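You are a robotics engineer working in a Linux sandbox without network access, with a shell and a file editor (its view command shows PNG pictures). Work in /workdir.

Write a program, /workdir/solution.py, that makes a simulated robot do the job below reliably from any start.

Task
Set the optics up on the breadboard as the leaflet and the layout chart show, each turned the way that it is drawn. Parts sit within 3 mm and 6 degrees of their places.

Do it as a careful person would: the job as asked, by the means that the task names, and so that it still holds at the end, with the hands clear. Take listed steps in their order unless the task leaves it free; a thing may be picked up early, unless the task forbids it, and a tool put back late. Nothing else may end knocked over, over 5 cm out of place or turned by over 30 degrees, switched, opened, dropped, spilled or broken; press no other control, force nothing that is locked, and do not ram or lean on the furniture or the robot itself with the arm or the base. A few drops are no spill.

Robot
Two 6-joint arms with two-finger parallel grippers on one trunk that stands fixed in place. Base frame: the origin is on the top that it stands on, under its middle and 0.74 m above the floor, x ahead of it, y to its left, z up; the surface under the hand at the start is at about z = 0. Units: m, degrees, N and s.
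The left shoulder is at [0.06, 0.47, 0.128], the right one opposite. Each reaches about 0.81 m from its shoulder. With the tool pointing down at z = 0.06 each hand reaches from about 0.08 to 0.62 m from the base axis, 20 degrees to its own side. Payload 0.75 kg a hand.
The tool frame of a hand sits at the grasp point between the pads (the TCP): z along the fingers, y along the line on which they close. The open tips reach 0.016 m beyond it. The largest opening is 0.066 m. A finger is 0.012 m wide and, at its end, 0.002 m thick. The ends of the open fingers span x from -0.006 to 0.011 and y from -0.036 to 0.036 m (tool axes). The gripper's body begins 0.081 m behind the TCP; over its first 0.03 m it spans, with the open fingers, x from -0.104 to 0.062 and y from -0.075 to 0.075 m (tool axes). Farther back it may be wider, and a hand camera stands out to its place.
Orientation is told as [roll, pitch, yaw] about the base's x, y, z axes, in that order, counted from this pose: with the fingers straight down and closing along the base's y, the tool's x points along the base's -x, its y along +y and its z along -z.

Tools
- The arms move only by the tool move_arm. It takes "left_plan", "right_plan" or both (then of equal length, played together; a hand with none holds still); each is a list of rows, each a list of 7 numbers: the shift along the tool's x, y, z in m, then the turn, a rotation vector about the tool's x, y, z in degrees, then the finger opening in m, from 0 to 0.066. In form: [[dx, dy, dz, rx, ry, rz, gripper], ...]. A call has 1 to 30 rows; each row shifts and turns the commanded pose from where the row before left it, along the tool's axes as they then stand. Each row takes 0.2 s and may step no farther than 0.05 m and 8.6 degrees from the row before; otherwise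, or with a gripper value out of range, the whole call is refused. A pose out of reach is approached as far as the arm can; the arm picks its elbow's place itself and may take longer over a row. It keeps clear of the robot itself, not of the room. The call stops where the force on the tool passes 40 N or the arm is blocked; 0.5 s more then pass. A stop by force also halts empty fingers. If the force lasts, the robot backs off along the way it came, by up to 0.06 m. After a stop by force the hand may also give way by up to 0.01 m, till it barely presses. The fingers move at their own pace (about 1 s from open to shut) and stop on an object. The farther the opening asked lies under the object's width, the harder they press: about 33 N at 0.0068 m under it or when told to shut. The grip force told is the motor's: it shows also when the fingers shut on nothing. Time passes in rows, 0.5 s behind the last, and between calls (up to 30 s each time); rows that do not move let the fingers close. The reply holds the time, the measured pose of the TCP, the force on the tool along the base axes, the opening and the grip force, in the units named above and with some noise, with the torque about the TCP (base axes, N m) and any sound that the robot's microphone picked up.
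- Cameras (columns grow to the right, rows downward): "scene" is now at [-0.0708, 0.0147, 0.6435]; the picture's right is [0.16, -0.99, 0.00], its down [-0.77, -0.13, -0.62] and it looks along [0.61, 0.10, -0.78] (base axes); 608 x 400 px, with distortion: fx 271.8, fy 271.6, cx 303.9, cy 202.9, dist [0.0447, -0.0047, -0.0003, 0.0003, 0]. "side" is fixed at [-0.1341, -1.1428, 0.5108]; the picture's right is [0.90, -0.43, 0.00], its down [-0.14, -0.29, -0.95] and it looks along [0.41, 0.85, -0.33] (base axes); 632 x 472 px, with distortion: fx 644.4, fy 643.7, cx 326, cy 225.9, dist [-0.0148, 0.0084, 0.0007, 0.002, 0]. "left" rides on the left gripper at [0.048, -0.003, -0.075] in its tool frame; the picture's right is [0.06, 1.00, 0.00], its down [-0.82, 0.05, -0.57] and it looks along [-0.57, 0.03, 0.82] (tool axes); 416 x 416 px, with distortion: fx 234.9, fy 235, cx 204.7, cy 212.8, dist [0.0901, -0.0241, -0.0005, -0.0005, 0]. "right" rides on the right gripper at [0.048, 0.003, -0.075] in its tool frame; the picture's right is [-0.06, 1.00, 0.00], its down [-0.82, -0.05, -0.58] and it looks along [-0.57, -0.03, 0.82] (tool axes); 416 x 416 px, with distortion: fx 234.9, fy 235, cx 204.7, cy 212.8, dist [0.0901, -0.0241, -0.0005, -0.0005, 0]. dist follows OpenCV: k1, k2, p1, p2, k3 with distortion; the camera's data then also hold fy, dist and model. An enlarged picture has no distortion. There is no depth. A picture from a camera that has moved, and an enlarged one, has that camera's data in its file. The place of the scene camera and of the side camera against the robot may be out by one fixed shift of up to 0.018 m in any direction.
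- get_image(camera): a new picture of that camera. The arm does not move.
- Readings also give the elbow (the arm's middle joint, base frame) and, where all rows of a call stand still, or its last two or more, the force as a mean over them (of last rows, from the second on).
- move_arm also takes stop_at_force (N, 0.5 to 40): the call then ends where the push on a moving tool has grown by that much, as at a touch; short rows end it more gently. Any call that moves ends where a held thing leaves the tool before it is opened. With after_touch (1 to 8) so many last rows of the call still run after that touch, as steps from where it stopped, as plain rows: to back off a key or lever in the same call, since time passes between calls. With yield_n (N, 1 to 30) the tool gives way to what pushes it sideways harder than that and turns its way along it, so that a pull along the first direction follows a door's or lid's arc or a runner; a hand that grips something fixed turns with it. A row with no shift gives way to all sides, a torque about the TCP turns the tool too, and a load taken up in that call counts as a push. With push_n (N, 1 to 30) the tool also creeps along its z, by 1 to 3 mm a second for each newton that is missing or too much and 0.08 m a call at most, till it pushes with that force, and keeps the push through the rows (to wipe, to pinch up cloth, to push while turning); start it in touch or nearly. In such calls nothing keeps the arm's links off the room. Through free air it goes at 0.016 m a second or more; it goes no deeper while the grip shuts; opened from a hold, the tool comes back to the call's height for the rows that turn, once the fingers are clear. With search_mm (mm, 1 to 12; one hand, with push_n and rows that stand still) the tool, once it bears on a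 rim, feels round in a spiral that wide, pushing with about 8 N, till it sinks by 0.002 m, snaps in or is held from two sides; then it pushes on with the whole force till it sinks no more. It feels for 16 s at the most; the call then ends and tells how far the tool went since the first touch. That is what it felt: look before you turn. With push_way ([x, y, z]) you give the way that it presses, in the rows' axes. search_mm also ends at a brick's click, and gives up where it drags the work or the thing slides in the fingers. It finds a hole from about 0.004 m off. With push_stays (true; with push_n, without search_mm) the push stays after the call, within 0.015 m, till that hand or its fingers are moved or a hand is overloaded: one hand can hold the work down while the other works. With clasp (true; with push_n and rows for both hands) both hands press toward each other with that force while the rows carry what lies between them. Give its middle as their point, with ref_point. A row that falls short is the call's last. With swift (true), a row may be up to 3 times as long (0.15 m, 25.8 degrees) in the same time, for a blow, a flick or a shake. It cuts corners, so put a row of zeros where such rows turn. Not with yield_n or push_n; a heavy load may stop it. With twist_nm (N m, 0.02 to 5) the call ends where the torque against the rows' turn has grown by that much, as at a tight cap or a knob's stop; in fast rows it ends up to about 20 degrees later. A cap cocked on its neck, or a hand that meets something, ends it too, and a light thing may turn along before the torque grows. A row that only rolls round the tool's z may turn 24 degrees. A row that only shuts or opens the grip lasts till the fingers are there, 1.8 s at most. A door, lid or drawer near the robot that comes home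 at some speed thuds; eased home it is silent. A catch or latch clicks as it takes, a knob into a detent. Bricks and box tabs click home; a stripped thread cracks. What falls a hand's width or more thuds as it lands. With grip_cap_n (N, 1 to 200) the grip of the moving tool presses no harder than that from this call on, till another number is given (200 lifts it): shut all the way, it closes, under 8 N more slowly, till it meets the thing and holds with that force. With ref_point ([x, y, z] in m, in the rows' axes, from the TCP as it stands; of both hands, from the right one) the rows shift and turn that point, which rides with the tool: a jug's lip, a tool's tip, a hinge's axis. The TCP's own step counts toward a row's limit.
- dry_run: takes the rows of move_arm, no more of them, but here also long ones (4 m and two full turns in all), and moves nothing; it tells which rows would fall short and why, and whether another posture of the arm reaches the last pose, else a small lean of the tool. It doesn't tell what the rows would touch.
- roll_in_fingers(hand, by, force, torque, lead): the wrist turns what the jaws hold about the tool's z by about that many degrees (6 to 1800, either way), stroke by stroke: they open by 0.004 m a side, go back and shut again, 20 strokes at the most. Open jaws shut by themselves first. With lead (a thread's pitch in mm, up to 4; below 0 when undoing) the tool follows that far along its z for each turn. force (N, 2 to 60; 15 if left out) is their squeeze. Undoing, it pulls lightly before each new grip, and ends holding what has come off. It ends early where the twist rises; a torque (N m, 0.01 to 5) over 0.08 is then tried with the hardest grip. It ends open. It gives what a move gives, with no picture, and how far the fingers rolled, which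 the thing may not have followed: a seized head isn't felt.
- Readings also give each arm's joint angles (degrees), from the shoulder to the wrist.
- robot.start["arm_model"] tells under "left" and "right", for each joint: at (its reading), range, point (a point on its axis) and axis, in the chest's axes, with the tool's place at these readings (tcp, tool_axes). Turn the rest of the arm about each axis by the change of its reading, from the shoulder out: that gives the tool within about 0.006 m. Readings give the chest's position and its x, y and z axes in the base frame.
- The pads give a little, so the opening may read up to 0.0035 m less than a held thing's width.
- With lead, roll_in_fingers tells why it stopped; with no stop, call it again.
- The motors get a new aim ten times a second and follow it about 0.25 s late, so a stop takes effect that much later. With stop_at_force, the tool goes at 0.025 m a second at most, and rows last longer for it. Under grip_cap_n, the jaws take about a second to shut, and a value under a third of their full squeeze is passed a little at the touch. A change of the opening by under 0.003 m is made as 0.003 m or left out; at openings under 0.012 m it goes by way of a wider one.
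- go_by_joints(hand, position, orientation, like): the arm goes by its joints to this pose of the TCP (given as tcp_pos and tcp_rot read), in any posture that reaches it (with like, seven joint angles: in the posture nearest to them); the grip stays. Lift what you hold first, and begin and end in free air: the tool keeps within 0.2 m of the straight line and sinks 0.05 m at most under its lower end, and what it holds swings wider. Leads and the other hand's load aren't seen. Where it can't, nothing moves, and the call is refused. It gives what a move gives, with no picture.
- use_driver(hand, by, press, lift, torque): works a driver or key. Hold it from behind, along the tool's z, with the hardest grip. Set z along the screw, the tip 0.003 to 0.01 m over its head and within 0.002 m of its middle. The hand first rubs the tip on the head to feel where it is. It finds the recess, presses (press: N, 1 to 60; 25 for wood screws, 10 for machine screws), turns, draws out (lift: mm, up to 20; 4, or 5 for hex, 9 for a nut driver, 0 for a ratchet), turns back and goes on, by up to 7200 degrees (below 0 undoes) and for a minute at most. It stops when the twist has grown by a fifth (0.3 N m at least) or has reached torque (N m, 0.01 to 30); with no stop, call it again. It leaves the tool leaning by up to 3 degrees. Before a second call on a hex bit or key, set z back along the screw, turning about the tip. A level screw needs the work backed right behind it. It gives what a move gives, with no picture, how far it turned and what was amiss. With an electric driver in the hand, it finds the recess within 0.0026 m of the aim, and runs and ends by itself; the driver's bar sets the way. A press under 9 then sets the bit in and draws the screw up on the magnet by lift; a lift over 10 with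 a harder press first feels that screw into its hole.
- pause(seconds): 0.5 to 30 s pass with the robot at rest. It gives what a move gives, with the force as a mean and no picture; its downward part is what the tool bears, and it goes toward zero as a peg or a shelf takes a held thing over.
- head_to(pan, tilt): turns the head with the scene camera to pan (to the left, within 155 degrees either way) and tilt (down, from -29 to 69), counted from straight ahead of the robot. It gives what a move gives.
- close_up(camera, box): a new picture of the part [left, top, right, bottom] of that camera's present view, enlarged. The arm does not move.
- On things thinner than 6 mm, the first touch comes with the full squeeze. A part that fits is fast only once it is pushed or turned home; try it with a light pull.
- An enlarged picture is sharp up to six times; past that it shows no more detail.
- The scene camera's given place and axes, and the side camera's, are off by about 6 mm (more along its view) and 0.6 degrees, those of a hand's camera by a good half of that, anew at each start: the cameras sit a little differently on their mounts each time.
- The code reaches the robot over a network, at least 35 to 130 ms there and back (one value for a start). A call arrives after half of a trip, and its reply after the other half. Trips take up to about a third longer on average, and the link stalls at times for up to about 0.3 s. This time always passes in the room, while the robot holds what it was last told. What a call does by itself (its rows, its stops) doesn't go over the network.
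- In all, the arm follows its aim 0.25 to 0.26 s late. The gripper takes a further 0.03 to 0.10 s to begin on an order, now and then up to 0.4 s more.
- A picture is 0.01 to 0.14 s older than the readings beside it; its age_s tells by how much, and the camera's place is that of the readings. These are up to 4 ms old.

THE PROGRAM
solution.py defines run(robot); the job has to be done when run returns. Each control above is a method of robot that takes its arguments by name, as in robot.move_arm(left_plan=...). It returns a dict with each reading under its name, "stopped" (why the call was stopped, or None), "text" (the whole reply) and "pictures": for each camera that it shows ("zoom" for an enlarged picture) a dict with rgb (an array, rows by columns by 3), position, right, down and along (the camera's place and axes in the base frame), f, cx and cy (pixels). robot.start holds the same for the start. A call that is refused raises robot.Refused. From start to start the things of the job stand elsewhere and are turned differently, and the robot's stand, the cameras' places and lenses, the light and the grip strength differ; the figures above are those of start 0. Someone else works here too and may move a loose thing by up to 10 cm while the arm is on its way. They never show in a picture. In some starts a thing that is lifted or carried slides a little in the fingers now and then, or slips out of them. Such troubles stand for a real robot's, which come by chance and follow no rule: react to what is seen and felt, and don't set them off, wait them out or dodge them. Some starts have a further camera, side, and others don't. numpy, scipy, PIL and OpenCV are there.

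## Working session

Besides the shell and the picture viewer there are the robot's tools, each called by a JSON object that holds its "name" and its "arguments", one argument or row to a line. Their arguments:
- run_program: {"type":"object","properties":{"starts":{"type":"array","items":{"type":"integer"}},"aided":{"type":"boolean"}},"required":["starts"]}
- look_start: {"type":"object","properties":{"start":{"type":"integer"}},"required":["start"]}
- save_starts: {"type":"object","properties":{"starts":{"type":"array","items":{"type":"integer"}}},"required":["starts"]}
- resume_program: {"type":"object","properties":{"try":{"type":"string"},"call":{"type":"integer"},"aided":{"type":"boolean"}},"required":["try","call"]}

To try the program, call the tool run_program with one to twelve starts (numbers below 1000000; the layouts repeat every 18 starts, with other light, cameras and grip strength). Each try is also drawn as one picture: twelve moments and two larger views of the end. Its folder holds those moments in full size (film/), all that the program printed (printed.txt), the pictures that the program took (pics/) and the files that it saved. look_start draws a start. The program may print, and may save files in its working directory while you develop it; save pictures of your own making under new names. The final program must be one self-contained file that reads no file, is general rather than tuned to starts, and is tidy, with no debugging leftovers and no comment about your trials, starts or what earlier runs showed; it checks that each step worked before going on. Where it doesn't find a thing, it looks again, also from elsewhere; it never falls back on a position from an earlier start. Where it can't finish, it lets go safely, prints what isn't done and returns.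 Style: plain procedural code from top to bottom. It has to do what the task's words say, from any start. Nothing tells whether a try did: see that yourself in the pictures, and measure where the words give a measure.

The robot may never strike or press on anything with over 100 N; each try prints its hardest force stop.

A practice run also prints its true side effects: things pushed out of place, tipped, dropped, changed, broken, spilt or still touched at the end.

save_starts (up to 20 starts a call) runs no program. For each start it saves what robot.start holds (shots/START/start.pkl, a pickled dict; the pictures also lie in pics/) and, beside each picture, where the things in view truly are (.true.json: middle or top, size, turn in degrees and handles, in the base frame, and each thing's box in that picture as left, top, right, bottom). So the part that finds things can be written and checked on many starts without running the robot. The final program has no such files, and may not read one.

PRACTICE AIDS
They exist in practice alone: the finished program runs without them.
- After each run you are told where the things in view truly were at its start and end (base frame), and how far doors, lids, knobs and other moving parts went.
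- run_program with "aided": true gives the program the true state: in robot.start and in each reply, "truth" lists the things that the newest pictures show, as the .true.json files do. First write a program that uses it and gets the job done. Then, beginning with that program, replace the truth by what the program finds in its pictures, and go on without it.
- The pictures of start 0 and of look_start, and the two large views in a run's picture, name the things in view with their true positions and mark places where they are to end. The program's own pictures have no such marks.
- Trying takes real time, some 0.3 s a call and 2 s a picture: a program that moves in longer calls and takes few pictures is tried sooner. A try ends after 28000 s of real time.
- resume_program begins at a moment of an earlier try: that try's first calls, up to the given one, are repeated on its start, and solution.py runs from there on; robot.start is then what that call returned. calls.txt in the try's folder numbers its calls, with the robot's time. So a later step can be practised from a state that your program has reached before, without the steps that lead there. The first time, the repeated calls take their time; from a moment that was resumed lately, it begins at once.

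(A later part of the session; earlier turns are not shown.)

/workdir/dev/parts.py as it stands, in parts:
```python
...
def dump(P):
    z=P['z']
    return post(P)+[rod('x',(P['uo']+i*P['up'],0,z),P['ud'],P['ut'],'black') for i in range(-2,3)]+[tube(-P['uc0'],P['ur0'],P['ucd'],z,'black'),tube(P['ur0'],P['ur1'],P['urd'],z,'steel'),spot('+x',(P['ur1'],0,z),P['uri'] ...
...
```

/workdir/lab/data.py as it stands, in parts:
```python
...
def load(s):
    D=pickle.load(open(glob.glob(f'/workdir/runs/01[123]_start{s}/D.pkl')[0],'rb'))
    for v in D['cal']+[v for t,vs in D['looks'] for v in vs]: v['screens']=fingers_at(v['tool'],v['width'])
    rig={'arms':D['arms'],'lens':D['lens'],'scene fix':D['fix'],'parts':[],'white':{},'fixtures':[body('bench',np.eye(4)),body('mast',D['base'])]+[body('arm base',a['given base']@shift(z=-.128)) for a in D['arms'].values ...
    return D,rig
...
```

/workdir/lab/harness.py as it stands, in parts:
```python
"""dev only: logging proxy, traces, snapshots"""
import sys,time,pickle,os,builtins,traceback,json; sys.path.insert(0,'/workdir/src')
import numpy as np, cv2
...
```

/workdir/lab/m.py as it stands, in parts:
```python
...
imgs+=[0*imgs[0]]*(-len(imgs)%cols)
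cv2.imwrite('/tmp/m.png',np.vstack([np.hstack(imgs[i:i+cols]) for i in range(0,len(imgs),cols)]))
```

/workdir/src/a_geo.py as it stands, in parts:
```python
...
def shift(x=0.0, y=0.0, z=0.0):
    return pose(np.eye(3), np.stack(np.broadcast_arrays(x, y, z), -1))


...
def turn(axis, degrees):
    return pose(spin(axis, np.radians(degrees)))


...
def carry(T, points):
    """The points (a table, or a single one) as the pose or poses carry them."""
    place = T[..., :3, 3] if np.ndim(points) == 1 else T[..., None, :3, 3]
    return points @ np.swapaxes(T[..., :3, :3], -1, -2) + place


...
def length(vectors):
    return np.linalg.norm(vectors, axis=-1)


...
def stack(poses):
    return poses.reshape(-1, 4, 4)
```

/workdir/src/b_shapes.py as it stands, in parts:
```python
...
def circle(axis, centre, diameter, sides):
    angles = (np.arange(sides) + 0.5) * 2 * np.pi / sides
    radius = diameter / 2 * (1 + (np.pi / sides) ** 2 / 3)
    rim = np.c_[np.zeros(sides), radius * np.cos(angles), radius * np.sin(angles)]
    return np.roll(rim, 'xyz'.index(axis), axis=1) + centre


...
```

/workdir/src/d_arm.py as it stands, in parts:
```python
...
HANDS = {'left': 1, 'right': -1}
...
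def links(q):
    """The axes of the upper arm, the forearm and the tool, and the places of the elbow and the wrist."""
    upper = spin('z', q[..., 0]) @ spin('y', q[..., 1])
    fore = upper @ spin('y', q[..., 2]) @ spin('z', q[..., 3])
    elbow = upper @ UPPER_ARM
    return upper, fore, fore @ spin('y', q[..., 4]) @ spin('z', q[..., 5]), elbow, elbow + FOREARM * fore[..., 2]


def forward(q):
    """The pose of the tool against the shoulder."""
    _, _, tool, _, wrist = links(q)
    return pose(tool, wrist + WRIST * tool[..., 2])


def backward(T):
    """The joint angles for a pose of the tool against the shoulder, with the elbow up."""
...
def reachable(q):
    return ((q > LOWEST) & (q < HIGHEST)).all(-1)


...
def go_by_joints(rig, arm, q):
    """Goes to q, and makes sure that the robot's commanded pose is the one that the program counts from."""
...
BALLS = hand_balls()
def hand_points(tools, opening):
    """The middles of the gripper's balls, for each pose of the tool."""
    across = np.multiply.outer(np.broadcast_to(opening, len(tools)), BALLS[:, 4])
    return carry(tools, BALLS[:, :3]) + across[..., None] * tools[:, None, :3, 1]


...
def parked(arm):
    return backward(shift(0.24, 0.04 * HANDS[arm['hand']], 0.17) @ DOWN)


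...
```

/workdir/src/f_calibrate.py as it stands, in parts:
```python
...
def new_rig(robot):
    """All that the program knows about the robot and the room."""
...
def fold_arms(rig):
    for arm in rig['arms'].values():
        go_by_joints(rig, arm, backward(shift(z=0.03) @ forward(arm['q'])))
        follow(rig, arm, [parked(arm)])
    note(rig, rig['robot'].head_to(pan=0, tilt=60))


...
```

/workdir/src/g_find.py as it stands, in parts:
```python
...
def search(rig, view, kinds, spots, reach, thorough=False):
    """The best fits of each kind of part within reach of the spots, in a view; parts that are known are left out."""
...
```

View /workdir/start0/pics/000_side.png

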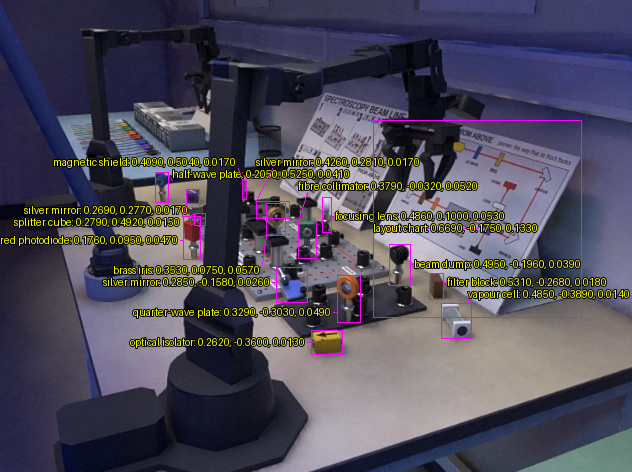

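```bash
cd /workdir; cat lab/l.sh; ls runs/ | tail; ls runs/017_start7; grep -h "TEXT" runs/017_start7/log.txt runs/017_start9/log.txt | cut -c1-330 | head -30
```

```text
#!/bin/bash
# brief log
grep "MOVE\|placed\|PRINT\|TEXT\|change\|lost\|REFUSED" /workdir/runs/$1*/log.txt -h | tr -s ' ' | cut -c1-150
012_start6
012_start7
012_start8
012_start9
013_start0
014_start0
015_start0
016_start0
017_start7
017_start9
calls.txt
dbg
film
film.png
log.txt
pics
printed.txt
raw.pkl
snap321.pkl
snap359.pkl
snap398.pkl
snap426.pkl
snap467.pkl
snap501.pkl
snap533.pkl
snap578.pkl
snap658.pkl
snap696.pkl
snap748.pkl
snap756.pkl
snap808.pkl
snap876.pkl
snap910.pkl
snap915.pkl
snap918.pkl
snap921.pkl
snap924.pkl
solution.py
[706 626s] TEXT move_arm None left hand out of reach, approached as far as the arm can: row 4 (row 4: the arm would meet the robot's body; short by 0.007 m and 0.0 degrees)
[707 626s] TEXT move_arm None left hand out of reach, approached as far as the arm can: row 1 (row 1: the arm would meet the robot's body; short by 0.005 m and 2.0 degrees)
[712 627s] TEXT move_arm None left hand out of reach, approached as far as the arm can: row 1 (row 1: the arm would meet the robot's body; short by 0.006 m and 2.0 degrees)
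[713 627s] TEXT move_arm None left hand out of reach, approached as far as the arm can: row 1 (row 1: the arm would meet the robot's body; short by 0.005 m and 2.0 degrees)
[714 627s] TEXT move_arm None left hand out of reach, approached as far as the arm can: row 5 (row 5: the arm would meet the robot's body; short by 0.006 m and 0.0 degrees)
[715 627s] TEXT move_arm None left hand out of reach, approached as far as the arm can: row 1 (row 1: the arm would meet the robot's body; short by 0.016 m and 6.0 degrees)
[716 628s] TEXT move_arm None left hand out of reach, approached as far as the arm can: row 1 (row 1: the arm would meet the robot's body; short by 0.015 m and 6.0 degrees)
[717 628s] TEXT move_arm None left hand out of reach, approached as far as the arm can: row 1 (row 1: the arm would meet the robot's body; short by 0.016 m and 6.0 degrees)
[719 628s] TEXT move_arm None left hand out of reach, approached as far as the arm can: row 1 (row 1: the arm would meet the robot's body; short by 0.017 m and 6.0 degrees)
[721 629s] TEXT move_arm None left hand out of reach, approached as far as the arm can: row 1 (row 1: the arm would meet the robot's body; short by 0.018 m and 6.0 degrees)
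[723 629s] TEXT move_arm None left hand out of reach, approached as far as the arm can: row 8 (row 8: joint 6 at its end (1 is at the shoulder); short by 0.018 m and 6.0 degrees)
[724 630s] TEXT move_arm stopped in row 1 (left hand): the arm was blocked; the commanded pose is now the measured one stops so far: 1 stopped in row 1 (left hand): the arm was blocked; the commanded pose is now the measured one
[725 630s] TEXT pause None stops so far: 1
[798 708s] TEXT move_arm None left hand out of reach, approached as far as the arm can: row 1 (row 1: the arm would meet the robot's body; short by 0.007 m and 0.0 degrees) stops so far: 1
[799 708s] TEXT move_arm None left hand out of reach, approached as far as the arm can: row 1 (row 1: the arm would meet the robot's body; short by 0.013 m and 5.0 degrees) stops so far: 1
[800 709s] TEXT move_arm None left hand out of reach, approached as far as the arm can: row 1 (row 1: the arm would meet the robot's body; short by 0.014 m and 5.0 degrees) stops so far: 1
[801 709s] TEXT move_arm None left hand out of reach, approached as far as the arm can: row 1 (row 1: the arm would meet the robot's body; short by 0.013 m and 5.0 degrees) stops so far: 1
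[803 709s] TEXT move_arm None left hand out of reach, approached as far as the arm can: row 1 (row 1: the arm would meet the robot's body; short by 0.014 m and 5.0 degrees) stops so far: 1
[804 709s] TEXT move_arm None left hand out of reach, approached as far as the arm can: row 1 (row 1: the arm would meet the robot's body; short by 0.014 m and 4.0 degrees) stops so far: 1
[805 710s] TEXT move_arm None left hand out of reach, approached as far as the arm can: row 1 (row 1: the arm would meet the robot's body; short by 0.013 m and 4.0 degrees) stops so far: 1
[806 712s] TEXT move_arm None stops so far: 1
[807 712s] TEXT move_arm stopped in row 6 (left hand): the held thing left the tool; the commanded pose is now the measured one stops so far: 1 stopped in row 6 (left hand): the held thing left the tool; the commanded pose is now the measured one
[808 712s] TEXT pause None stops so far: 1
[438 293s] TEXT move_arm None left hand out of reach, approached as far as the arm can: row 3 (row 3: the arm would meet the robot's body; short by 0.005 m and 0.0 degrees)
[439 293s] TEXT move_arm None left hand out of reach, approached as far as the arm can: row 1 (row 1: the arm would meet the robot's body; short by 0.013 m and 6.0 degrees)
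[440 294s] TEXT move_arm None left hand out of reach, approached as far as the arm can: row 1 (row 1: the arm would meet the robot's body; short by 0.014 m and 6.0 degrees)
[441 294s] TEXT move_arm None left hand out of reach, approached as far as the arm can: row 1 (row 1: the arm would meet the robot's body; short by 0.012 m and 6.0 degrees)
[443 294s] TEXT move_arm None left hand out of reach, approached as far as the arm can: row 1 (row 1: the arm would meet the robot's body; short by 0.014 m and 6.0 degrees)
[444 294s] TEXT move_arm None left hand out of reach, approached as far as the arm can: row 1 (row 1: the arm would meet the robot's body; short by 0.013 m and 6.0 degrees)
[445 295s] TEXT move_arm None left hand out of reach, approached as far as the arm can: row 1 (row 1: the arm would meet the robot's body; short by 0.012 m and 5.0 degrees)
```

```bash
cd /workdir; cp solution.py lab/wrapper.py; cat > solution.py <<'E'
import sys; sys.path.insert(0,'/workdir/lab')
from harness import *
from j_act import *
def run(robot):
    rig=new_rig(robot); fold_arms(rig)
    arm=rig['arms']['left']; go_by_joints(rig,arm,parked(arm))
    T0=forward(arm['aim'])
    def rows(Ts):
        Ts=np.r_[[T0],Ts]; s=gap(Ts[:-1],Ts[1:]); return [[*x[:3].tolist(),*np.degrees(x[3:]).tolist(),0.03] for x in s]
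    t=time.time()
    Ts=np.array([shift(x,0,-0.08)@DOWN for x in np.arange(0.25,0.05,-0.02)])
    print(robot.dry_run(left_plan=rows(Ts)),time.time()-t)
    Ts=np.array([shift(x,0,-0.08)@DOWN@turn('z',150) for x in np.arange(0.25,0.05,-0.02)])
    print(robot.dry_run(left_plan=rows(Ts))['text'],time.time()-t)
    Ts=np.array([shift(x,0,-0.08)@DOWN for x in (0.25,0.1,0.25,0.12,0.2)])
    print(robot.dry_run(left_plan=rows(Ts))['text'],time.time()-t)
    Ts=np.array([shift(x,0,-0.08)@DOWN for x in (0.25,0.24)])
    print(robot.dry_run(left_plan=rows(Ts))['text'],time.time()-t)
E
```

```text
(no output)
```

{"name": "run_program", "arguments": {
  "starts": [0]
}}

```text
start 0: the program ran to its end; ended at 7 s after 10 calls; force stops 0; side effects: none; picture: runs/018_start0/film.png
truly, at the start (base frame, m): fibre collimator middle [0.379, -0.032, 0.052], turned -23.0 degrees; half-wave plate middle [0.205, 0.525, 0.041], turned -62.0 degrees; brass iris middle [0.353, 0.075, 0.057], turned -178.0 degrees; silver mirror middle [0.426, 0.281, 0.017], turned -103.0 degrees; silver mirror middle [0.285, -0.158, 0.026], turned 1.0 degrees; silver mirror middle [0.269, 0.277, 0.017], turned -85.0 degrees; quarter-wave plate middle [0.329, -0.303, 0.049], turned 116.0 degrees; focusing lens middle [0.486, 0.1, 0.053], turned 65.0 degrees; red photodiode middle [0.176, 0.095, 0.047], turned 114.0 degrees; beam dump middle [0.495, -0.196, 0.039], turned 98.0 degrees; optical isolator middle [0.262, -0.36, 0.013], turned 167.0 degrees; splitter cube middle [0.279, 0.492, 0.015], turned 65.0 degrees; vapour cell middle [0.485, -0.389, 0.014], turned 71.0 degrees; magnetic shield middle [0.409, 0.504, 0.017], turned -114.0 degrees; filter block middle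 [0.531, -0.268, 0.018], turned 66.0 degrees; layout chart middle [0.669, -0.175, 0.133], turned -90.0 degrees
truly, at the end (base frame, m): fibre collimator middle [0.379, -0.032, 0.052], turned -23.0 degrees; half-wave plate middle [0.205, 0.525, 0.041], turned -62.0 degrees; brass iris middle [0.353, 0.075, 0.057], turned -178.0 degrees; silver mirror middle [0.426, 0.281, 0.017], turned -103.0 degrees; silver mirror middle [0.285, -0.158, 0.026], turned 1.0 degrees; silver mirror middle [0.269, 0.277, 0.017], turned -85.0 degrees; quarter-wave plate middle [0.329, -0.303, 0.049], turned 116.0 degrees; focusing lens middle [0.486, 0.1, 0.053], turned 65.0 degrees; red photodiode middle [0.176, 0.095, 0.047], turned 114.0 degrees; beam dump middle [0.495, -0.196, 0.039], turned 98.0 degrees; optical isolator middle [0.262, -0.36, 0.013], turned 167.0 degrees; splitter cube middle [0.279, 0.492, 0.015], turned 65.0 degrees; vapour cell middle [0.485, -0.389, 0.014], turned 71.0 degrees; magnetic shield middle [0.409, 0.504, 0.017], turned -114.0 degrees; filter block middle [0.531, -0.268, 0.018], turned 66.0 degrees
{'stopped': None, 'text': "left hand would fall short: row 8, 9, 10 (row 8: the arm would meet the robot's body; short by 0.02 m and 0.0 degrees; no clear posture reaches the last pose from here)", 'left hand would fall short': "row 8, 9, 10 (row 8: the arm would meet the robot's body; short by 0.02 m and 0.0 degrees; no clear posture reaches the last pose from here)", 'pictures': {}} 0.08902764320373535
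left hand would fall short: row 6, 7, 8, 9, 10 (row 6: the arm would meet the robot's body; short by 0.008 m and 0.0 degrees; no clear posture reaches the last pose from here) 0.2065737247467041
left hand would fall short: row 2, 4 (row 2: the arm would meet the robot's body; short by 0.03 m and 0.0 degrees; another posture of the arm reaches the last pose) 0.3200039863586426
every row is in reach 0.37958407402038574
```

```bash
cd /workdir; cat > solution.py <<'E'
import sys; sys.path.insert(0,'/workdir/lab')
from harness import *
from j_act import *
import re
def run(robot):
    rig=new_rig(robot); fold_arms(rig)
    for arm in rig['arms'].values(): go_by_joints(rig,arm,parked(arm))
    R=np.random.default_rng(int(time.time()*1e3)%100000+os.getpid()); out=[]; t0=time.time()
    while time.time()-t0<240:
        hand='left' if R.random()<.5 else 'right'; arm=rig['arms'][hand]; side=HANDS[hand]
        T0=forward(arm['aim'])
        if R.random()<0.8:
            r=R.uniform(0.08,0.3); az=-side*R.uniform(-1.2,1.6); p=[r*np.cos(az),r*np.sin(az),R.uniform(-0.12,0.12)]
        else:
            p=[R.uniform(-0.03,0.15),-side*R.uniform(0.25,0.65),R.uniform(-0.12,0.12)]
        T=shift(*p)@turn('z',R.uniform(0,360))@turn('y',R.uniform(0,60))@turn('z',R.uniform(0,360))@DOWN
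        q=backward(T)
        if not reachable(q): continue
        Ts=forward(np.linspace(arm['aim'],q,7))
        s=gap(Ts[:-1],Ts[1:]); w=R.choice([0.02,0.04,0.066])
        txt=robot.dry_run(**{hand+'_plan':[[*x[:3].tolist(),*np.degrees(x[3:]).tolist(),float(w)] for x in s]})['text']
        out.append((hand,np.linspace(arm['aim'],q,7)[1:],w,txt))
    pickle.dump(out,open('guard.pkl','wb')); print(len(out))
E
```

```text
(no output)
```

{"name": "run_program", "arguments": {
  "starts": [0,7]
}}

```text
start 0: the program ran to its end; ended at 160 s after 3412 calls; force stops 0; side effects: none; picture: runs/019_start0/film.png
truly, at the start (base frame, m): fibre collimator middle [0.379, -0.032, 0.052], turned -23.0 degrees; half-wave plate middle [0.205, 0.525, 0.041], turned -62.0 degrees; brass iris middle [0.353, 0.075, 0.057], turned -178.0 degrees; silver mirror middle [0.426, 0.281, 0.017], turned -103.0 degrees; silver mirror middle [0.285, -0.158, 0.026], turned 1.0 degrees; silver mirror middle [0.269, 0.277, 0.017], turned -85.0 degrees; quarter-wave plate middle [0.329, -0.303, 0.049], turned 116.0 degrees; focusing lens middle [0.486, 0.1, 0.053], turned 65.0 degrees; red photodiode middle [0.176, 0.095, 0.047], turned 114.0 degrees; beam dump middle [0.495, -0.196, 0.039], turned 98.0 degrees; optical isolator middle [0.262, -0.36, 0.013], turned 167.0 degrees; splitter cube middle [0.279, 0.492, 0.015], turned 65.0 degrees; vapour cell middle [0.485, -0.389, 0.014], turned 71.0 degrees; magnetic shield middle [0.409, 0.504, 0.017], turned -114.0 degrees; filter block middle [0.531, -0.268, 0.018], turned 66.0 degrees; layout chart middle [0.669, -0.175, 0.133], turned -90.0 degrees
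truly, at the end (base frame, m): fibre collimator middle [0.379, -0.032, 0.052], turned -23.0 degrees; half-wave plate middle [0.205, 0.525, 0.041], turned -62.0 degrees; brass iris middle [0.353, 0.075, 0.057], turned -178.0 degrees; silver mirror middle [0.426, 0.281, 0.017], turned -103.0 degrees; silver mirror middle [0.285, -0.158, 0.026], turned 1.0 degrees; silver mirror middle [0.269, 0.277, 0.017], turned -85.0 degrees; quarter-wave plate middle [0.329, -0.303, 0.049], turned 116.0 degrees; focusing lens middle [0.486, 0.1, 0.053], turned 65.0 degrees; red photodiode middle [0.176, 0.095, 0.047], turned 114.0 degrees; beam dump middle [0.495, -0.196, 0.039], turned 98.0 degrees; optical isolator middle [0.262, -0.36, 0.013], turned 167.0 degrees; splitter cube middle [0.279, 0.492, 0.015], turned 65.0 degrees; vapour cell middle [0.485, -0.389, 0.014], turned 71.0 degrees; magnetic shield middle [0.409, 0.504, 0.017], turned -114.0 degrees; filter block middle [0.531, -0.268, 0.018], turned 66.0 degrees
3405

start 7: the program ran to its end; ended at 167 s after 3276 calls; force stops 0; side effects: none; picture: runs/019_start7/film.png
truly, at the start (base frame, m): fibre collimator middle [0.185, -0.417, 0.039], turned -104.0 degrees; half-wave plate middle [0.207, 0.295, 0.041], turned 30.0 degrees; brass iris middle [0.538, -0.037, 0.045], turned 43.0 degrees; silver mirror middle [0.204, 0.437, 0.012], turned 7.0 degrees; silver mirror middle [0.247, -0.499, 0.019], turned -16.0 degrees; silver mirror middle [0.348, 0.062, 0.029], turned -15.0 degrees; quarter-wave plate middle [0.202, -0.142, 0.041], turned 119.0 degrees; focusing lens middle [0.383, 0.151, 0.053], turned -52.0 degrees; red photodiode middle [0.511, 0.08, 0.047], turned 86.0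 degrees; beam dump middle [0.289, -0.381, 0.039], turned -97.0 degrees; optical isolator middle [0.102, -0.178, 0.013], turned 128.0 degrees; splitter cube middle [0.259, 0.534, 0.015], turned 38.0 degrees; vapour cell middle [0.128, -0.278, 0.014], turned -31.0 degrees; magnetic shield middle [0.484, 0.484, 0.017], turned 43.0 degrees; filter block middle [0.42, -0.37, 0.018], turned -41.0 degrees; leaflet middle [0.659, 0.283, 0.133], turned -90.0 degrees
truly, at the end (base frame, m): fibre collimator middle [0.185, -0.417, 0.039], turned -104.0 degrees; half-wave plate middle [0.207, 0.295, 0.041], turned 30.0 degrees; brass iris middle [0.538, -0.037, 0.045], turned 43.0 degrees; silver mirror middle [0.204, 0.437, 0.012], turned 7.0 degrees; silver mirror middle [0.247, -0.499, 0.019], turned -16.0 degrees; silver mirror middle [0.348, 0.062, 0.029], turned -15.0 degrees; quarter-wave plate middle [0.202, -0.142, 0.041], turned 119.0 degrees; focusing lens middle [0.383, 0.151, 0.053], turned -52.0 degrees; red photodiode middle [0.511, 0.08, 0.047], turned 86.0 degrees; beam dump middle [0.289, -0.381, 0.039], turned -97.0 degrees; optical isolator middle [0.102, -0.178, 0.013], turned 128.0 degrees; splitter cube middle [0.259, 0.534, 0.015], turned 38.0 degrees; vapour cell middle [0.128, -0.278, 0.014], turned -31.0 degrees; magnetic shield middle [0.484, 0.484, 0.017], turned 43.0 degrees; filter block middle [0.42, -0.37, 0.018], turned -41.0 degrees
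3269
```

```bash
cd /workdir; export OMP_NUM_THREADS=1 OPENBLAS_NUM_THREADS=1; cat > lab/g1.py <<'E'
import sys; sys.path.insert(0,'/workdir/src')
import pickle,re,collections
from d_arm import *
np.set_printoptions(linewidth=200,suppress=True,precision=1)
D=[(s,)+x for s in (0,7) for x in pickle.load(open(f'/workdir/runs/019_start{s}/guard.pkl','rb'))]
c=collections.Counter()
X=[]
for s,hand,qs,w,txt in D:
    m=re.search(r'short: row ([\d, ]+)\(row (\d+): ([^;]*);',txt)
    c[m.group(3) if m else txt]+=1
    if not m: X+= [(s,hand,q,w,0) for q in qs[-2:]]
    elif 'body' in m.group(3):
        k=int(m.group(2))-1
        X+=[(s,hand,qs[k],w,1)]+[(s,hand,q,w,0) for q in qs[max(0,k-1):k]]
print(c)
pickle.dump(X,open('/tmp/guardX.pkl','wb'))
q=np.array([x[2] for x in X]);y=np.array([x[4] for x in X]);w=np.array([x[3] for x in X]);side=np.array([HANDS[x[1]] for x in X])
T=forward(q);p=T[:,:3,3]
import matplotlib; matplotlib.use('Agg'); import matplotlib.pyplot as plt
fig,ax=plt.subplots(1,2,figsize=(14,7))
ax[0].scatter(p[:,0],p[:,1]*side,c=y,s=4,cmap='coolwarm');ax[0].axis('equal')
ax[1].scatter(length(p[:,:2]),p[:,2],c=y,s=4,cmap='coolwarm');ax[1].axis('equal')
plt.savefig('/tmp/m.png',dpi=80)
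E
python lab/g1.py
```

```text
Counter({'every row is in reach': 5974, "the arm would meet the robot's body": 700})Traceback (most recent call last):
  File "/workdir/lab/g1.py", line 19, in <module>
    import matplotlib; matplotlib.use('Agg'); import matplotlib.pyplot as plt
    ^^^^^^^^^^^^^^^^^
ModuleNotFoundError: No module named 'matplotlib'
```

```bash
cd /workdir; export OMP_NUM_THREADS=1 OPENBLAS_NUM_THREADS=1; sed -i '/matplotlib/,$d' lab/g1.py; cat >> lab/g1.py <<'E'
img=np.full((700,1400,3),255,'u1')
for k in np.argsort(y):
    col=(0,0,255) if y[k] else (255,150,100)
    cv2.circle(img,(int(100+p[k,0]*800),int(250-p[k,1]*side[k]*650)),2,col,-1)
    cv2.circle(img,(int(650+length(p[k,:2])*1500),int(400-p[k,2]*1500)),2,col,-1)
cv2.imwrite('/tmp/m.png',img)
# my own balls against a column
pts=hand_points(T,w)
for top in (0.0,0.05,0.1,0.3):
  d=np.hypot(length(pts[...,:2]),(pts[...,2]-top).clip(0))-BALLS[:,3]
  d=d.min(1); near=length(p[:,:2])<0.33
  print(top,np.percentile(d[(y==1)&near],[50,90,99,100])*1e3,np.percentile(d[(y==0)&near],[0,1,5])*1e3)
print((y[~near]).sum(),(~near).sum())
E
python lab/g1.py
```

```text
Counter({'every row is in reach': 5974, "the arm would meet the robot's body": 700})
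0.0 [ 72.6 102.2 125.6 258. ] [30.8 64.9 88.5]
0.05 [ 67.2 101.2 125.5 258. ] [ 0.9 41.9 66.7]
0.1 [ 66.4 101.2 125.5 258. ] [-16.3  23.3  51.3]
0.3 [ 66.2 101.2 125.5 258. ] [-39.6   3.1  34.5]
111 1703
```

View /tmp/m.png

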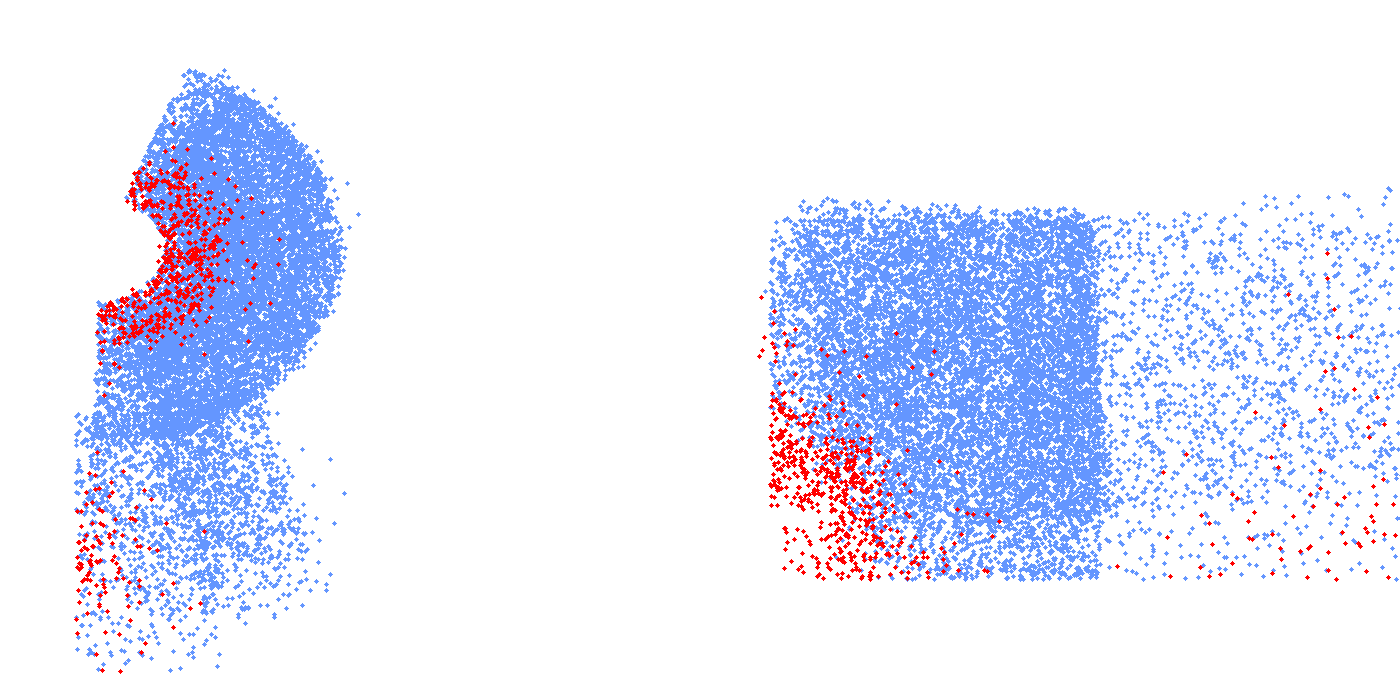

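```bash
cd /workdir; export OMP_NUM_THREADS=1 OPENBLAS_NUM_THREADS=1; cat > lab/g2.py <<'E'
import sys; sys.path.insert(0,'/workdir/src')
import pickle
from d_arm import *
from scipy.optimize import minimize
np.set_printoptions(linewidth=200,suppress=True,precision=1)
X=pickle.load(open('/tmp/guardX.pkl','rb'))
q=np.array([x[2] for x in X]);y=np.array([x[4] for x in X]);w=np.array([x[3] for x in X]);side=np.array([HANDS[x[1]] for x in X]);st=np.array([x[0] for x in X])
T=forward(q);p=T[:,:3,3]
pts=hand_points(T,w)
near=(length(pts[...,:2]).min(1)<0.2)&(p[:,1]*side>-0.25)
print(near.sum(),y[near].sum())
Tn,yn,qn,wn=T[near],y[near],q[near],w[near]
upper,fore,tool,elbow,wrist=links(qn)
def seg(P,a,b):
    ab=b-a; t=(((P-a[:,None])*ab[:,None]).sum(-1)/(ab*ab).sum(-1)[:,None]).clip(0,1)
    return length(P-a[:,None]-t[...,None]*ab[:,None])
def dist(x):
    S=x[:-5].reshape(-1,4); S=np.r_[S,S*(1,-1,1,1)]
    P=carry(Tn,S[:,:3]*MM)
    z0,z1,r1,ru,k=x[-5:]
    d1=np.hypot(length(P[...,:2]),P[...,2]-P[...,2].clip(z0*MM,z1*MM))-r1*MM
    d2=seg(P,0*elbow,upper[...,2]*0.3)-ru*MM
    return (np.minimum(d1,d2)-S[:,3]*MM).min(1)/MM
def loss(x,s):
    d=dist(x)*(1-2*yn); l=np.logaddexp(0,-d/s)
    return np.log1p(l).sum()+1e-4*((x-x0)**2).sum()
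x0=np.r_[0,33,0,15, 0,45,-50,30, 0,50,-95,35, -82,0,-120,40, 51,0,-80,25, 0,0,-160,45, -128,0,80,35,0].astype(float)
x=x0.copy()
for s in (6,3,1.5):
    x=minimize(loss,x,args=(s,),method='L-BFGS-B',options=dict(eps=1e-2,maxiter=60)).x
    d=dist(x);print(s,x[:-5].reshape(-1,4),x[-5:],((d<0)!=yn).sum(),np.sort(d[yn==1])[-12:],np.sort(d[yn==0])[:12],sep='\n')
k=np.flatnonzero((d>5)&(yn==1))
for i in k: print(d[i].round(),np.degrees(qn[i]),Tn[i,:3,3]*1e3,side[near][i],wn[i])
E
python lab/g2.py
```

```text
8467 588
6
[[   0.8   33.   -10.9   32.4]
 [ -17.9   32.6  -53.9   23.3]
 [  -3.2   35.1  -61.1   54.9]
 [ -95.     5.5 -121.5   31.1]
 [  48.7   12.3  -83.4   25.3]
 [  -0.    -0.  -160.    45. ]]
[-128.  -119.9  109.9   28.8   -0. ]
159
[12.  12.2 12.9 13.3 13.4 13.6 14.1 15.1 15.2 15.9 19.  21.3]
[-18.3 -14.4 -12.4 -11.4 -10.1  -9.7  -8.8  -8.4  -7.9  -7.9  -7.3  -7. ]
3
[[   0.9   33.5   -9.5   32.8]
 [ -17.5   32.9  -53.8   23.5]
 [  -2.8   34.7  -60.5   55.8]
 [ -93.9    7.8 -117.5   31. ]
 [  50.6   12.2  -83.8   25.1]
 [  -0.    -0.  -160.    45. ]]
[-128.  -120.7  110.6   30.6   -0. ]
161
[ 9.9  9.9 10.4 10.5 10.6 11.3 11.7 12.9 13.3 13.9 17.  19.2]
[-20.3 -16.2 -14.2 -13.4 -12.  -11.3 -10.5 -10.3  -9.6  -9.6  -9.6  -9.4]
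1.5
[[   1.    33.3   -9.2   33.2]
 [ -17.    33.2  -53.7   23.7]
 [  -2.7   35.1  -60.3   55.9]
 [ -92.8   11.  -115.7   30. ]
 [  48.    16.7  -82.4   24.1]
 [  -0.    -0.  -160.    45. ]]
[-128.  -121.2  110.8   30.8   -0. ]
157
[ 9.6  9.8  9.9  9.9 10.7 11.3 12.4 12.4 12.8 13.3 17.9 18.6]
[-21.1 -16.9 -14.4 -14.1 -12.3 -11.8 -10.9 -10.8 -10.4 -10.2  -9.9  -9.8]
5.0 [-40.9   4.9 134.1   4.9  83.4  41.7] [122.7 -84.  -79.6] 1 0.04
8.0 [  9.8 -36.2 148.  -13.8  71.4 -57.9] [145.8 -20.9 -28.6] -1 0.066
6.0 [ 90.4 -31.4 156.5  -1.6  50.  -22.3] [  3.2 156.8 -84.4] -1 0.04
10.0 [101.6 -53.2 146.5 -22.9 104.6 104.6] [66.6 49.  35.3] -1 0.04
6.0 [-15.6   4.7 133.9 -14.4  91.9 141.1] [114.9 -83.7 -53.8] 1 0.02
10.0 [-119.6  -12.5  156.4   43.3   53.6  -72.9] [  23.8 -180.9 -101.4] 1 0.066
8.0 [-41.5 -30.9 148.7  27.  103.7  80.1] [88.3 39.4 17.1] -1 0.04
6.0 [ 40.7 -22.9 145.2 -24.5  83.  -18.4] [141.9  13.5 -26.2] 1 0.04
6.0 [ 53.9 -19.3 157.4 -19.4  40.9  13.6] [ 133.3  109.3 -114.9] -1 0.02
6.0 [-41.9 -28.  148.    6.6  66.8  32.9] [124.6 -83.7 -54.1] -1 0.066
10.0 [-75.4 -50.5 140.6  22.6 114.2   8.3] [73.9 -5.6 68.2] -1 0.02
5.0 [-47.5   1.7 135.6  -2.   87.8  42.5] [  83.2 -100.9  -63.2] 1 0.04
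12.0 [101.9 -35.6 149.  -22.7  99.2  86.3] [64.6 62.2  5.2] -1 0.066
7.0 [ -18.8   -0.7  146.7   31.7   83.6 -101.8] [124.9  67.7 -61. ] 1 0.02
12.0 [-28.2 -25.1 159.9  -4.1  29.  -11.3] [ 168.9  -98.4 -106.2] -1 0.066
7.0 [-28.7  -0.7 135.4   2.  104.7  73.7] [ 88.6 -40.9 -11.8] 1 0.04
6.0 [-42.3 -44.  152.6  -1.4  66.2 144.3] [ 98.1 -95.5 -37.4] -1 0.066
9.0 [-10.1  -2.5 137.4   7.9 104.3  58.2] [ 92.   10.6 -10.4] -1 0.02
19.0 [  9.5  -1.2 133.4  15.  100.6 -28.9] [110.9  70.  -16.3] 1 0.066
5.0 [-160.1  -57.6  159.5   42.2   88.2  -16.9] [   0.9 -142.3    3. ] 1 0.066
6.0 [ -20.9  -15.   154.8  -25.8   42.6 -109.4] [ 143.  -117.5 -114.7] -1 0.066
7.0 [-77.1 -33.7 146.3  -0.3  73.8  59.4] [  29.5 -134.7  -31.2] 1 0.04
10.0 [-36.3 -18.8 156.   -9.6  42.5   5.5] [ 120.6 -116.7 -115.2] 1 0.02
6.0 [ -7.6 -30.  147.4 -20.6  75.1 -57.7] [119.8 -84.5 -32.7] 1 0.04
7.0 [  3.6 -24.1 145.9 -26.5 111.1 126.5] [ 43.2 -80.4  36.3] 1 0.04
9.0 [124.1 -65.9 152.5 -35.6 102.5 -75.3] [85.  76.7 33.7] -1 0.04
5.0 [-36.  -38.3 150.6   0.1  65.7 125.2] [117.7 -85.2 -41.3] 1 0.066
18.0 [ -22.7    3.4  145.2  -49.6   72.2 -105. ] [  92.1 -195.4  -76.3] -1 0.066
7.0 [ -1.3  -2.6 136.1  -2.6  94.1 150.6] [116.1 -11.8 -38.7] 1 0.066
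8.0 [ 19.  -25.8 159.8 -52.5  36.3 -80.1] [223.7 -22.3 -76.1] 1 0.02
11.0 [-69.1  -4.6 136.5   2.5  82.5 -60.1] [  59.9 -133.1  -61.1] 1 0.02
8.0 [-19.8 -11.7 144.7  20.7  80.1 -77.8] [133.3  26.  -56.8] 1 0.04
6.0 [ 25.9 -37.6 148.9   3.1  69.6 114.1] [121.9  70.6 -34.3] -1 0.066
8.0 [-139.7  -26.1  144.2   25.4  110.7   45. ] [ 17.9 -90.   38.7] 1 0.04
9.0 [ 94.3 -10.1 140.8 -21.2  84.8 116.9] [ 62.4 131.4 -42.3] 1 0.04
11.0 [-45.4 -30.9 145.7  17.3  76.3  33.7] [135.7 -55.7 -25.7] -1 0.066
7.0 [  5.9   0.2 139.1  14.4  85.2 114.9] [114.9  61.8 -66.1] 1 0.066
13.0 [ 45.4 -26.4 142.8  -7.4  80.5 -25.4] [110.4  75.9 -27.8] 1 0.066
9.0 [ -43.9  -67.6  147.1   26.5  104.1 -120.3] [77.1 45.8 44.5] -1 0.066
10.0 [ -29.2  -35.3  147.7   -7.7   70.5 -101.8] [112.6 -91.9 -32.9] 1 0.02
8.0 [  -5.4  -29.7  145.3   23.   108.7 -108.6] [47.4 69.6 31. ] -1 0.04
13.0 [-57.   -7.4 137.1  10.6 101.2 -81.1] [ 83.7 -62.6  -9.9] 1 0.04
5.0 [  4.9 -24.7 144.7 -13.1  80.9   3.3] [123.1 -34.1 -34.9] -1 0.066
7.0 [ 73.7 -20.1 147.5 -31.8  89.1  25.4] [126.2  57.2 -16.8] -1 0.02
8.0 [-87.6 -48.3 144.3  26.5 114.  -11.5] [ 82.2 -12.8  59. ] 1 0.04
6.0 [ 40.4 -16.3 142.4  -5.9  76.   59.9] [119.9  75.9 -56.5] 1 0.066
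```

```bash
cd /workdir; export OMP_NUM_THREADS=1 OPENBLAS_NUM_THREADS=1; cat > lab/g3.py <<'E'
import sys; sys.path.insert(0,'/workdir/src')
import pickle
from d_arm import *
from scipy.optimize import minimize
np.set_printoptions(linewidth=200,suppress=True,precision=1)
X=pickle.load(open('/tmp/guardX.pkl','rb'))
q=np.array([x[2] for x in X]);y=np.array([x[4] for x in X]);w=np.array([x[3] for x in X]);side=np.array([HANDS[x[1]] for x in X]);st=np.array([x[0] for x in X])
T=forward(q);p=T[:,:3,3]
pts=hand_points(T,w)
dd=(np.hypot(length(pts[...,:2]),(pts[...,2]-0.0).clip(0))-BALLS[:,3]).min(1)
near=((dd<0.135)|(y==1))&(p[:,1]*side>-0.25)
print(near.sum(),y[near].sum())
Tn,yn,qn,wn=T[near],y[near],q[near],w[near]
upper,fore,tool,elbow,wrist=links(qn)
def sbox(P,c,h):
    d=np.abs(P-c)-h; return length(d.clip(0))+d.max(-1).clip(None,0)
mode=sys.argv[1]
def parts(x):
    S=x[:-8].reshape(-1,4); S=np.r_[S,S*(1,-1,1,1)]
    P=carry(Tn,S[:,:3]*MM)/MM
    hx,hy,top,r2,top2,ux,uy,k=x[-8:]
    if mode=='box': d1=sbox(P,np.array([-100,0,-128]),np.array([hx+100,hy,top]))
    else:
        r=length(P[...,:2]) if mode=='cone' else np.maximum(np.abs(P[...,:2]).max(-1),np.abs(P[...,:2]).sum(-1)*0.7071*hy/100)
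        a=np.array([hx,-128+k]);b=np.array([r2,top-128]);Q=np.stack([r,P[...,2]],-1)
        t=((Q-a)@(b-a)/((b-a)@(b-a))).clip(0,1);n=np.array([(b-a)[1],-(b-a)[0]])
        d1=length(Q-a-t[...,None]*(b-a))*np.where(((Q-a)@n>0)|(Q[...,1]>b[1]),1,-1)
    Pu=np.einsum('nij,nki->nkj',upper,P)
    d2=sbox(Pu,np.array([0,0,150]),np.array([ux,uy,150+top2]))
    return d1-S[:,3],d2-S[:,3]
def dist(x): return np.minimum(*parts(x)).min(1)
def loss(x,s):
    d=dist(x)*(1-2*yn); l=np.logaddexp(0,-d/s)
    return np.log1p(l).sum()+1e-3*((x-x0)**2).sum()
x0=np.r_[3,36,14,25, 20,45,-50,30,-20,45,-50,30, 25,60,-95,30,-25,60,-95,30, -95,15,-110,30,-85,15,-140,30, 51,5,-80,30, 102,102,79,64,20,25,25,12].astype(float)
x=x0.copy()
for s in (6,3,1.5):
    x=minimize(loss,x,args=(s,),method='L-BFGS-B',options=dict(eps=1e-2,maxiter=50)).x
d=dist(x);print(mode,x[:-8].reshape(-1,4),x[-8:],((d<0)!=yn).sum(),np.sort(d[yn==1])[-12:],np.sort(d[yn==0])[:12],sep='\n')
a,b=parts(x);print(np.bincount(np.c_[a,b].argmin(1)[yn==1]).tolist())
E
(python lab/g3.py box; python lab/g3.py oct) > /tmp/a.txt & python lab/g3.py cone; wait; cat /tmp/a.txt
```

```text
3663 588
cone
[[   2.    31.8   -2.2   33.6]
 [  22.1   42.5  -49.9   28.3]
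 [  -9.4   43.3  -40.6   36.8]
 [  -1.8   66.9  -86.4   33.9]
 [ -22.3   58.3  -95.    26.8]
 [ -90.2    3.7 -114.8   45.2]
 [ -85.    14.9 -140.    29.9]
 [  56.5   -0.1  -85.4   32.3]]
[ 95.2 102.   71.3  95.2  33.   10.3  51.5   4.5]
87
[ 2.7  2.9  3.1  3.1  3.5  4.4  4.7  4.8  4.8  5.   7.9 14.8]
[-10.9 -10.   -7.7  -7.5  -7.5  -7.3  -6.6  -6.5  -5.8  -5.7  -5.4  -4.6]
[169, 17, 31, 5, 0, 6, 0, 1, 186, 11, 23, 8, 0, 9, 0, 6, 20, 4, 25, 0, 0, 9, 0, 0, 30, 5, 20, 0, 0, 3]
3663 588
box
[[   3.6   34.6    1.6   53.5]
 [  24.5   58.9  -45.1   46.7]
 [ -18.9   52.6  -28.    49.5]
 [  22.6   58.7  -94.2   27.4]
 [ -33.8   69.   -66.8   47.6]
 [-111.6   10.5 -103.1   44.7]
 [ -85.2   14.6 -140.1   30. ]
 [  62.4    5.9  -83.4   45.6]]
[ 63.4  53.7  54.8  64.    5.5 -10.4  36.8  12. ]
115
[ 8.7  9.6 10.  10.3 10.3 10.5 10.8 12.5 13.  13.2 14.  15.7]
[-20.5 -14.6 -13.7 -10.1  -9.4  -7.4  -6.9  -6.3  -6.3  -5.9  -4.9  -4.4]
[161, 25, 33, 0, 9, 8, 0, 5, 194, 16, 22, 0, 12, 4, 0, 2, 13, 8, 18, 0, 3, 10, 0, 0, 16, 14, 11, 0, 1, 3]
3663 588
oct
[[   2.4   34.3   -0.2   34.2]
 [  24.5   51.5  -44.5   23.6]
 [ -18.7   44.3  -37.1   34.1]
 [  17.3   65.7  -94.8   27.9]
 [ -11.2   70.6  -88.8   35.4]
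 [ -92.2    9.7 -104.5   38.8]
 [ -84.8   14.7 -139.9   29.6]
 [  55.1    0.3  -85.1   35. ]]
[80.3 94.8 68.6 87.1 33.   8.  48.9 12.9]
83
[ 3.9  3.9  4.1  4.1  4.2  4.5  5.   5.3  5.6  6.2  7.  13.8]
[-13.2  -9.9  -8.2  -8.1  -7.8  -7.1  -7.   -5.9  -5.5  -5.4  -5.4  -4.4]
[164, 19, 31, 0, 6, 7, 0, 6, 183, 13, 25, 1, 7, 8, 0, 2, 24, 9, 18, 0, 0, 7, 0, 0, 28, 11, 15, 0, 1, 3]
```

```bash
cd /workdir; export OMP_NUM_THREADS=1 OPENBLAS_NUM_THREADS=1; cat > lab/g4.py <<'E'
import sys; sys.path.insert(0,'/workdir/src')
import pickle
from d_arm import *
from scipy.optimize import minimize
np.set_printoptions(linewidth=200,suppress=True,precision=1)
X=pickle.load(open('/tmp/guardX.pkl','rb'))
q=np.array([x[2] for x in X]);y=np.array([x[4] for x in X]);w=np.array([x[3] for x in X]);side=np.array([HANDS[x[1]] for x in X]);st=np.array([x[0] for x in X])
T=forward(q);p=T[:,:3,3]
pts=hand_points(T,w)
dd=(np.hypot(length(pts[...,:2]),(pts[...,2]-0.0).clip(0))-BALLS[:,3]).min(1)
dm=(length(pts[...,:2]+np.c_[0.06+0*side,0.47*side][:,None])-BALLS[:,3]).min(1)
near=((dd<0.135)|(y==1)|(dm<0.12))
print(near.sum(),y[near].sum())
Tn,yn,qn,wn,sn=T[near],y[near],q[near],w[near],side[near]
upper,fore,tool,elbow,wrist=links(qn)
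def parts(x):
    S=x[:-10].reshape(-1,4); S=np.r_[S[:3],S[:3]*(1,-1,1,1),S[3:]*(1,0,1,1)]
    P=carry(Tn,S[:,:3]*MM)/MM
    r1,t1,r2,t2,ru,mx,r3,t3,r4,mx2=x[-10:]
    cyl=lambda r,z,R,top: np.hypot((r-R).clip(0),(z+128-top).clip(0))
    r=length(P[...,:2]);z=P[...,2]
    up=upper[:,None,:,2]
    du=length(P-up*(P*up).sum(-1,keepdims=True).clip(0))-ru
    Q=P[...,:2]+np.c_[60+0*sn,470*sn][:,None]
    return np.stack([cyl(r,z,r1,t1),cyl(r,z,r2,t2),du,cyl(length(Q-(mx,0)),z,r3,t3),length(Q-(mx2,0))-r4],1)-S[:,3]
def dist(x): return parts(x).min((1,2))
def loss(x,s):
    d=dist(x)*(1-2*yn); l=np.logaddexp(0,-d/s)
    return np.log1p(l).sum()+1e-3*((x-x0)**2).sum()
x0=np.r_[2,32,-2,34, 0,44,-42,38, 0,66,-88,34, -90,0,-115,46, 56,0,-85,32, 0,0,-170,55, 95,71,50,160,20,0,60,70,40,-30].astype(float)
x=x0.copy()
for s in (6,3,2):
    x=minimize(loss,x,args=(s,),method='L-BFGS-B',options=dict(eps=1e-2,maxiter=50)).x
d=dist(x);print(x[:-10].reshape(-1,4),x[-10:],((d<0)!=yn).sum(),np.sort(d[yn==1])[-12:],np.sort(d[yn==0])[:12],sep='\n')
a=parts(x)[yn==1];print(np.bincount(a.reshape(len(a),-1).argmin(1),minlength=45).reshape(5,-1))
for s in (0,7):
  k=(st[near]==s);c=parts(x).min(2).argmin(1)
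  for cc in range(5): print(s,cc,np.sort(d[k&(c==cc)&(yn==1)])[-3:],np.sort(d[k&(c==cc)&(yn==0)])[:3])
E
python lab/g4.py
```

```text
4783 700
[[   1.4   32.6   -1.    28.3]
 [   1.8   35.3  -45.3   43.7]
 [  -1.5   63.6  -81.5   30. ]
 [ -81.4   -0.  -114.3   42.7]
 [  52.    -0.   -81.6   25.9]
 [  -1.    -0.  -155.8   65.3]]
[ 99.3  73.9  27.2 146.8  33.  -11.5  31.8  82.   11.8 -55. ]
126
[11.6 13.2 13.5 14.3 15.2 20.4 21.1 24.9 25.9 27.5 28.3 30. ]
[-31.7 -21.1 -14.6 -10.7 -10.   -8.2  -7.1  -7.   -6.8  -6.7  -6.4  -6.1]
[[161  66   6 170  53   8  15   7   0]
 [  0   1   0   0   0   1   0   0   0]
 [  3  27   6   7  31   4  19   3   0]
 [  8   7   7   5  11   6  13   2   9]
 [  0   0   1   0   0   1  20   0  22]]
0 0 [ 2.7  3.1 10.6] [-10.   -8.2  -7. ]
0 1 [] [-6.7  7.5 11.6]
0 2 [11.6 14.3 15.2] [-5.4 -5.2 -3.8]
0 3 [-2.2  6.3 11.2] [-3.  -2.9  0.5]
0 4 [20.4 25.9 30. ] [-21.1  -2.4   0.5]
7 0 [ 6.3  7.1 13.5] [-7.1 -6.1 -5.4]
7 1 [-15.1  -1.8] [ 7.2 19.5 20.6]
7 2 [ 9.   9.7 21.1] [-10.7  -5.1  -4.6]
7 3 [24.9 27.5 28.3] [-6.8  0.3  0.3]
7 4 [-4.2  7.6 10.6] [-31.7 -14.6   0.4]
```

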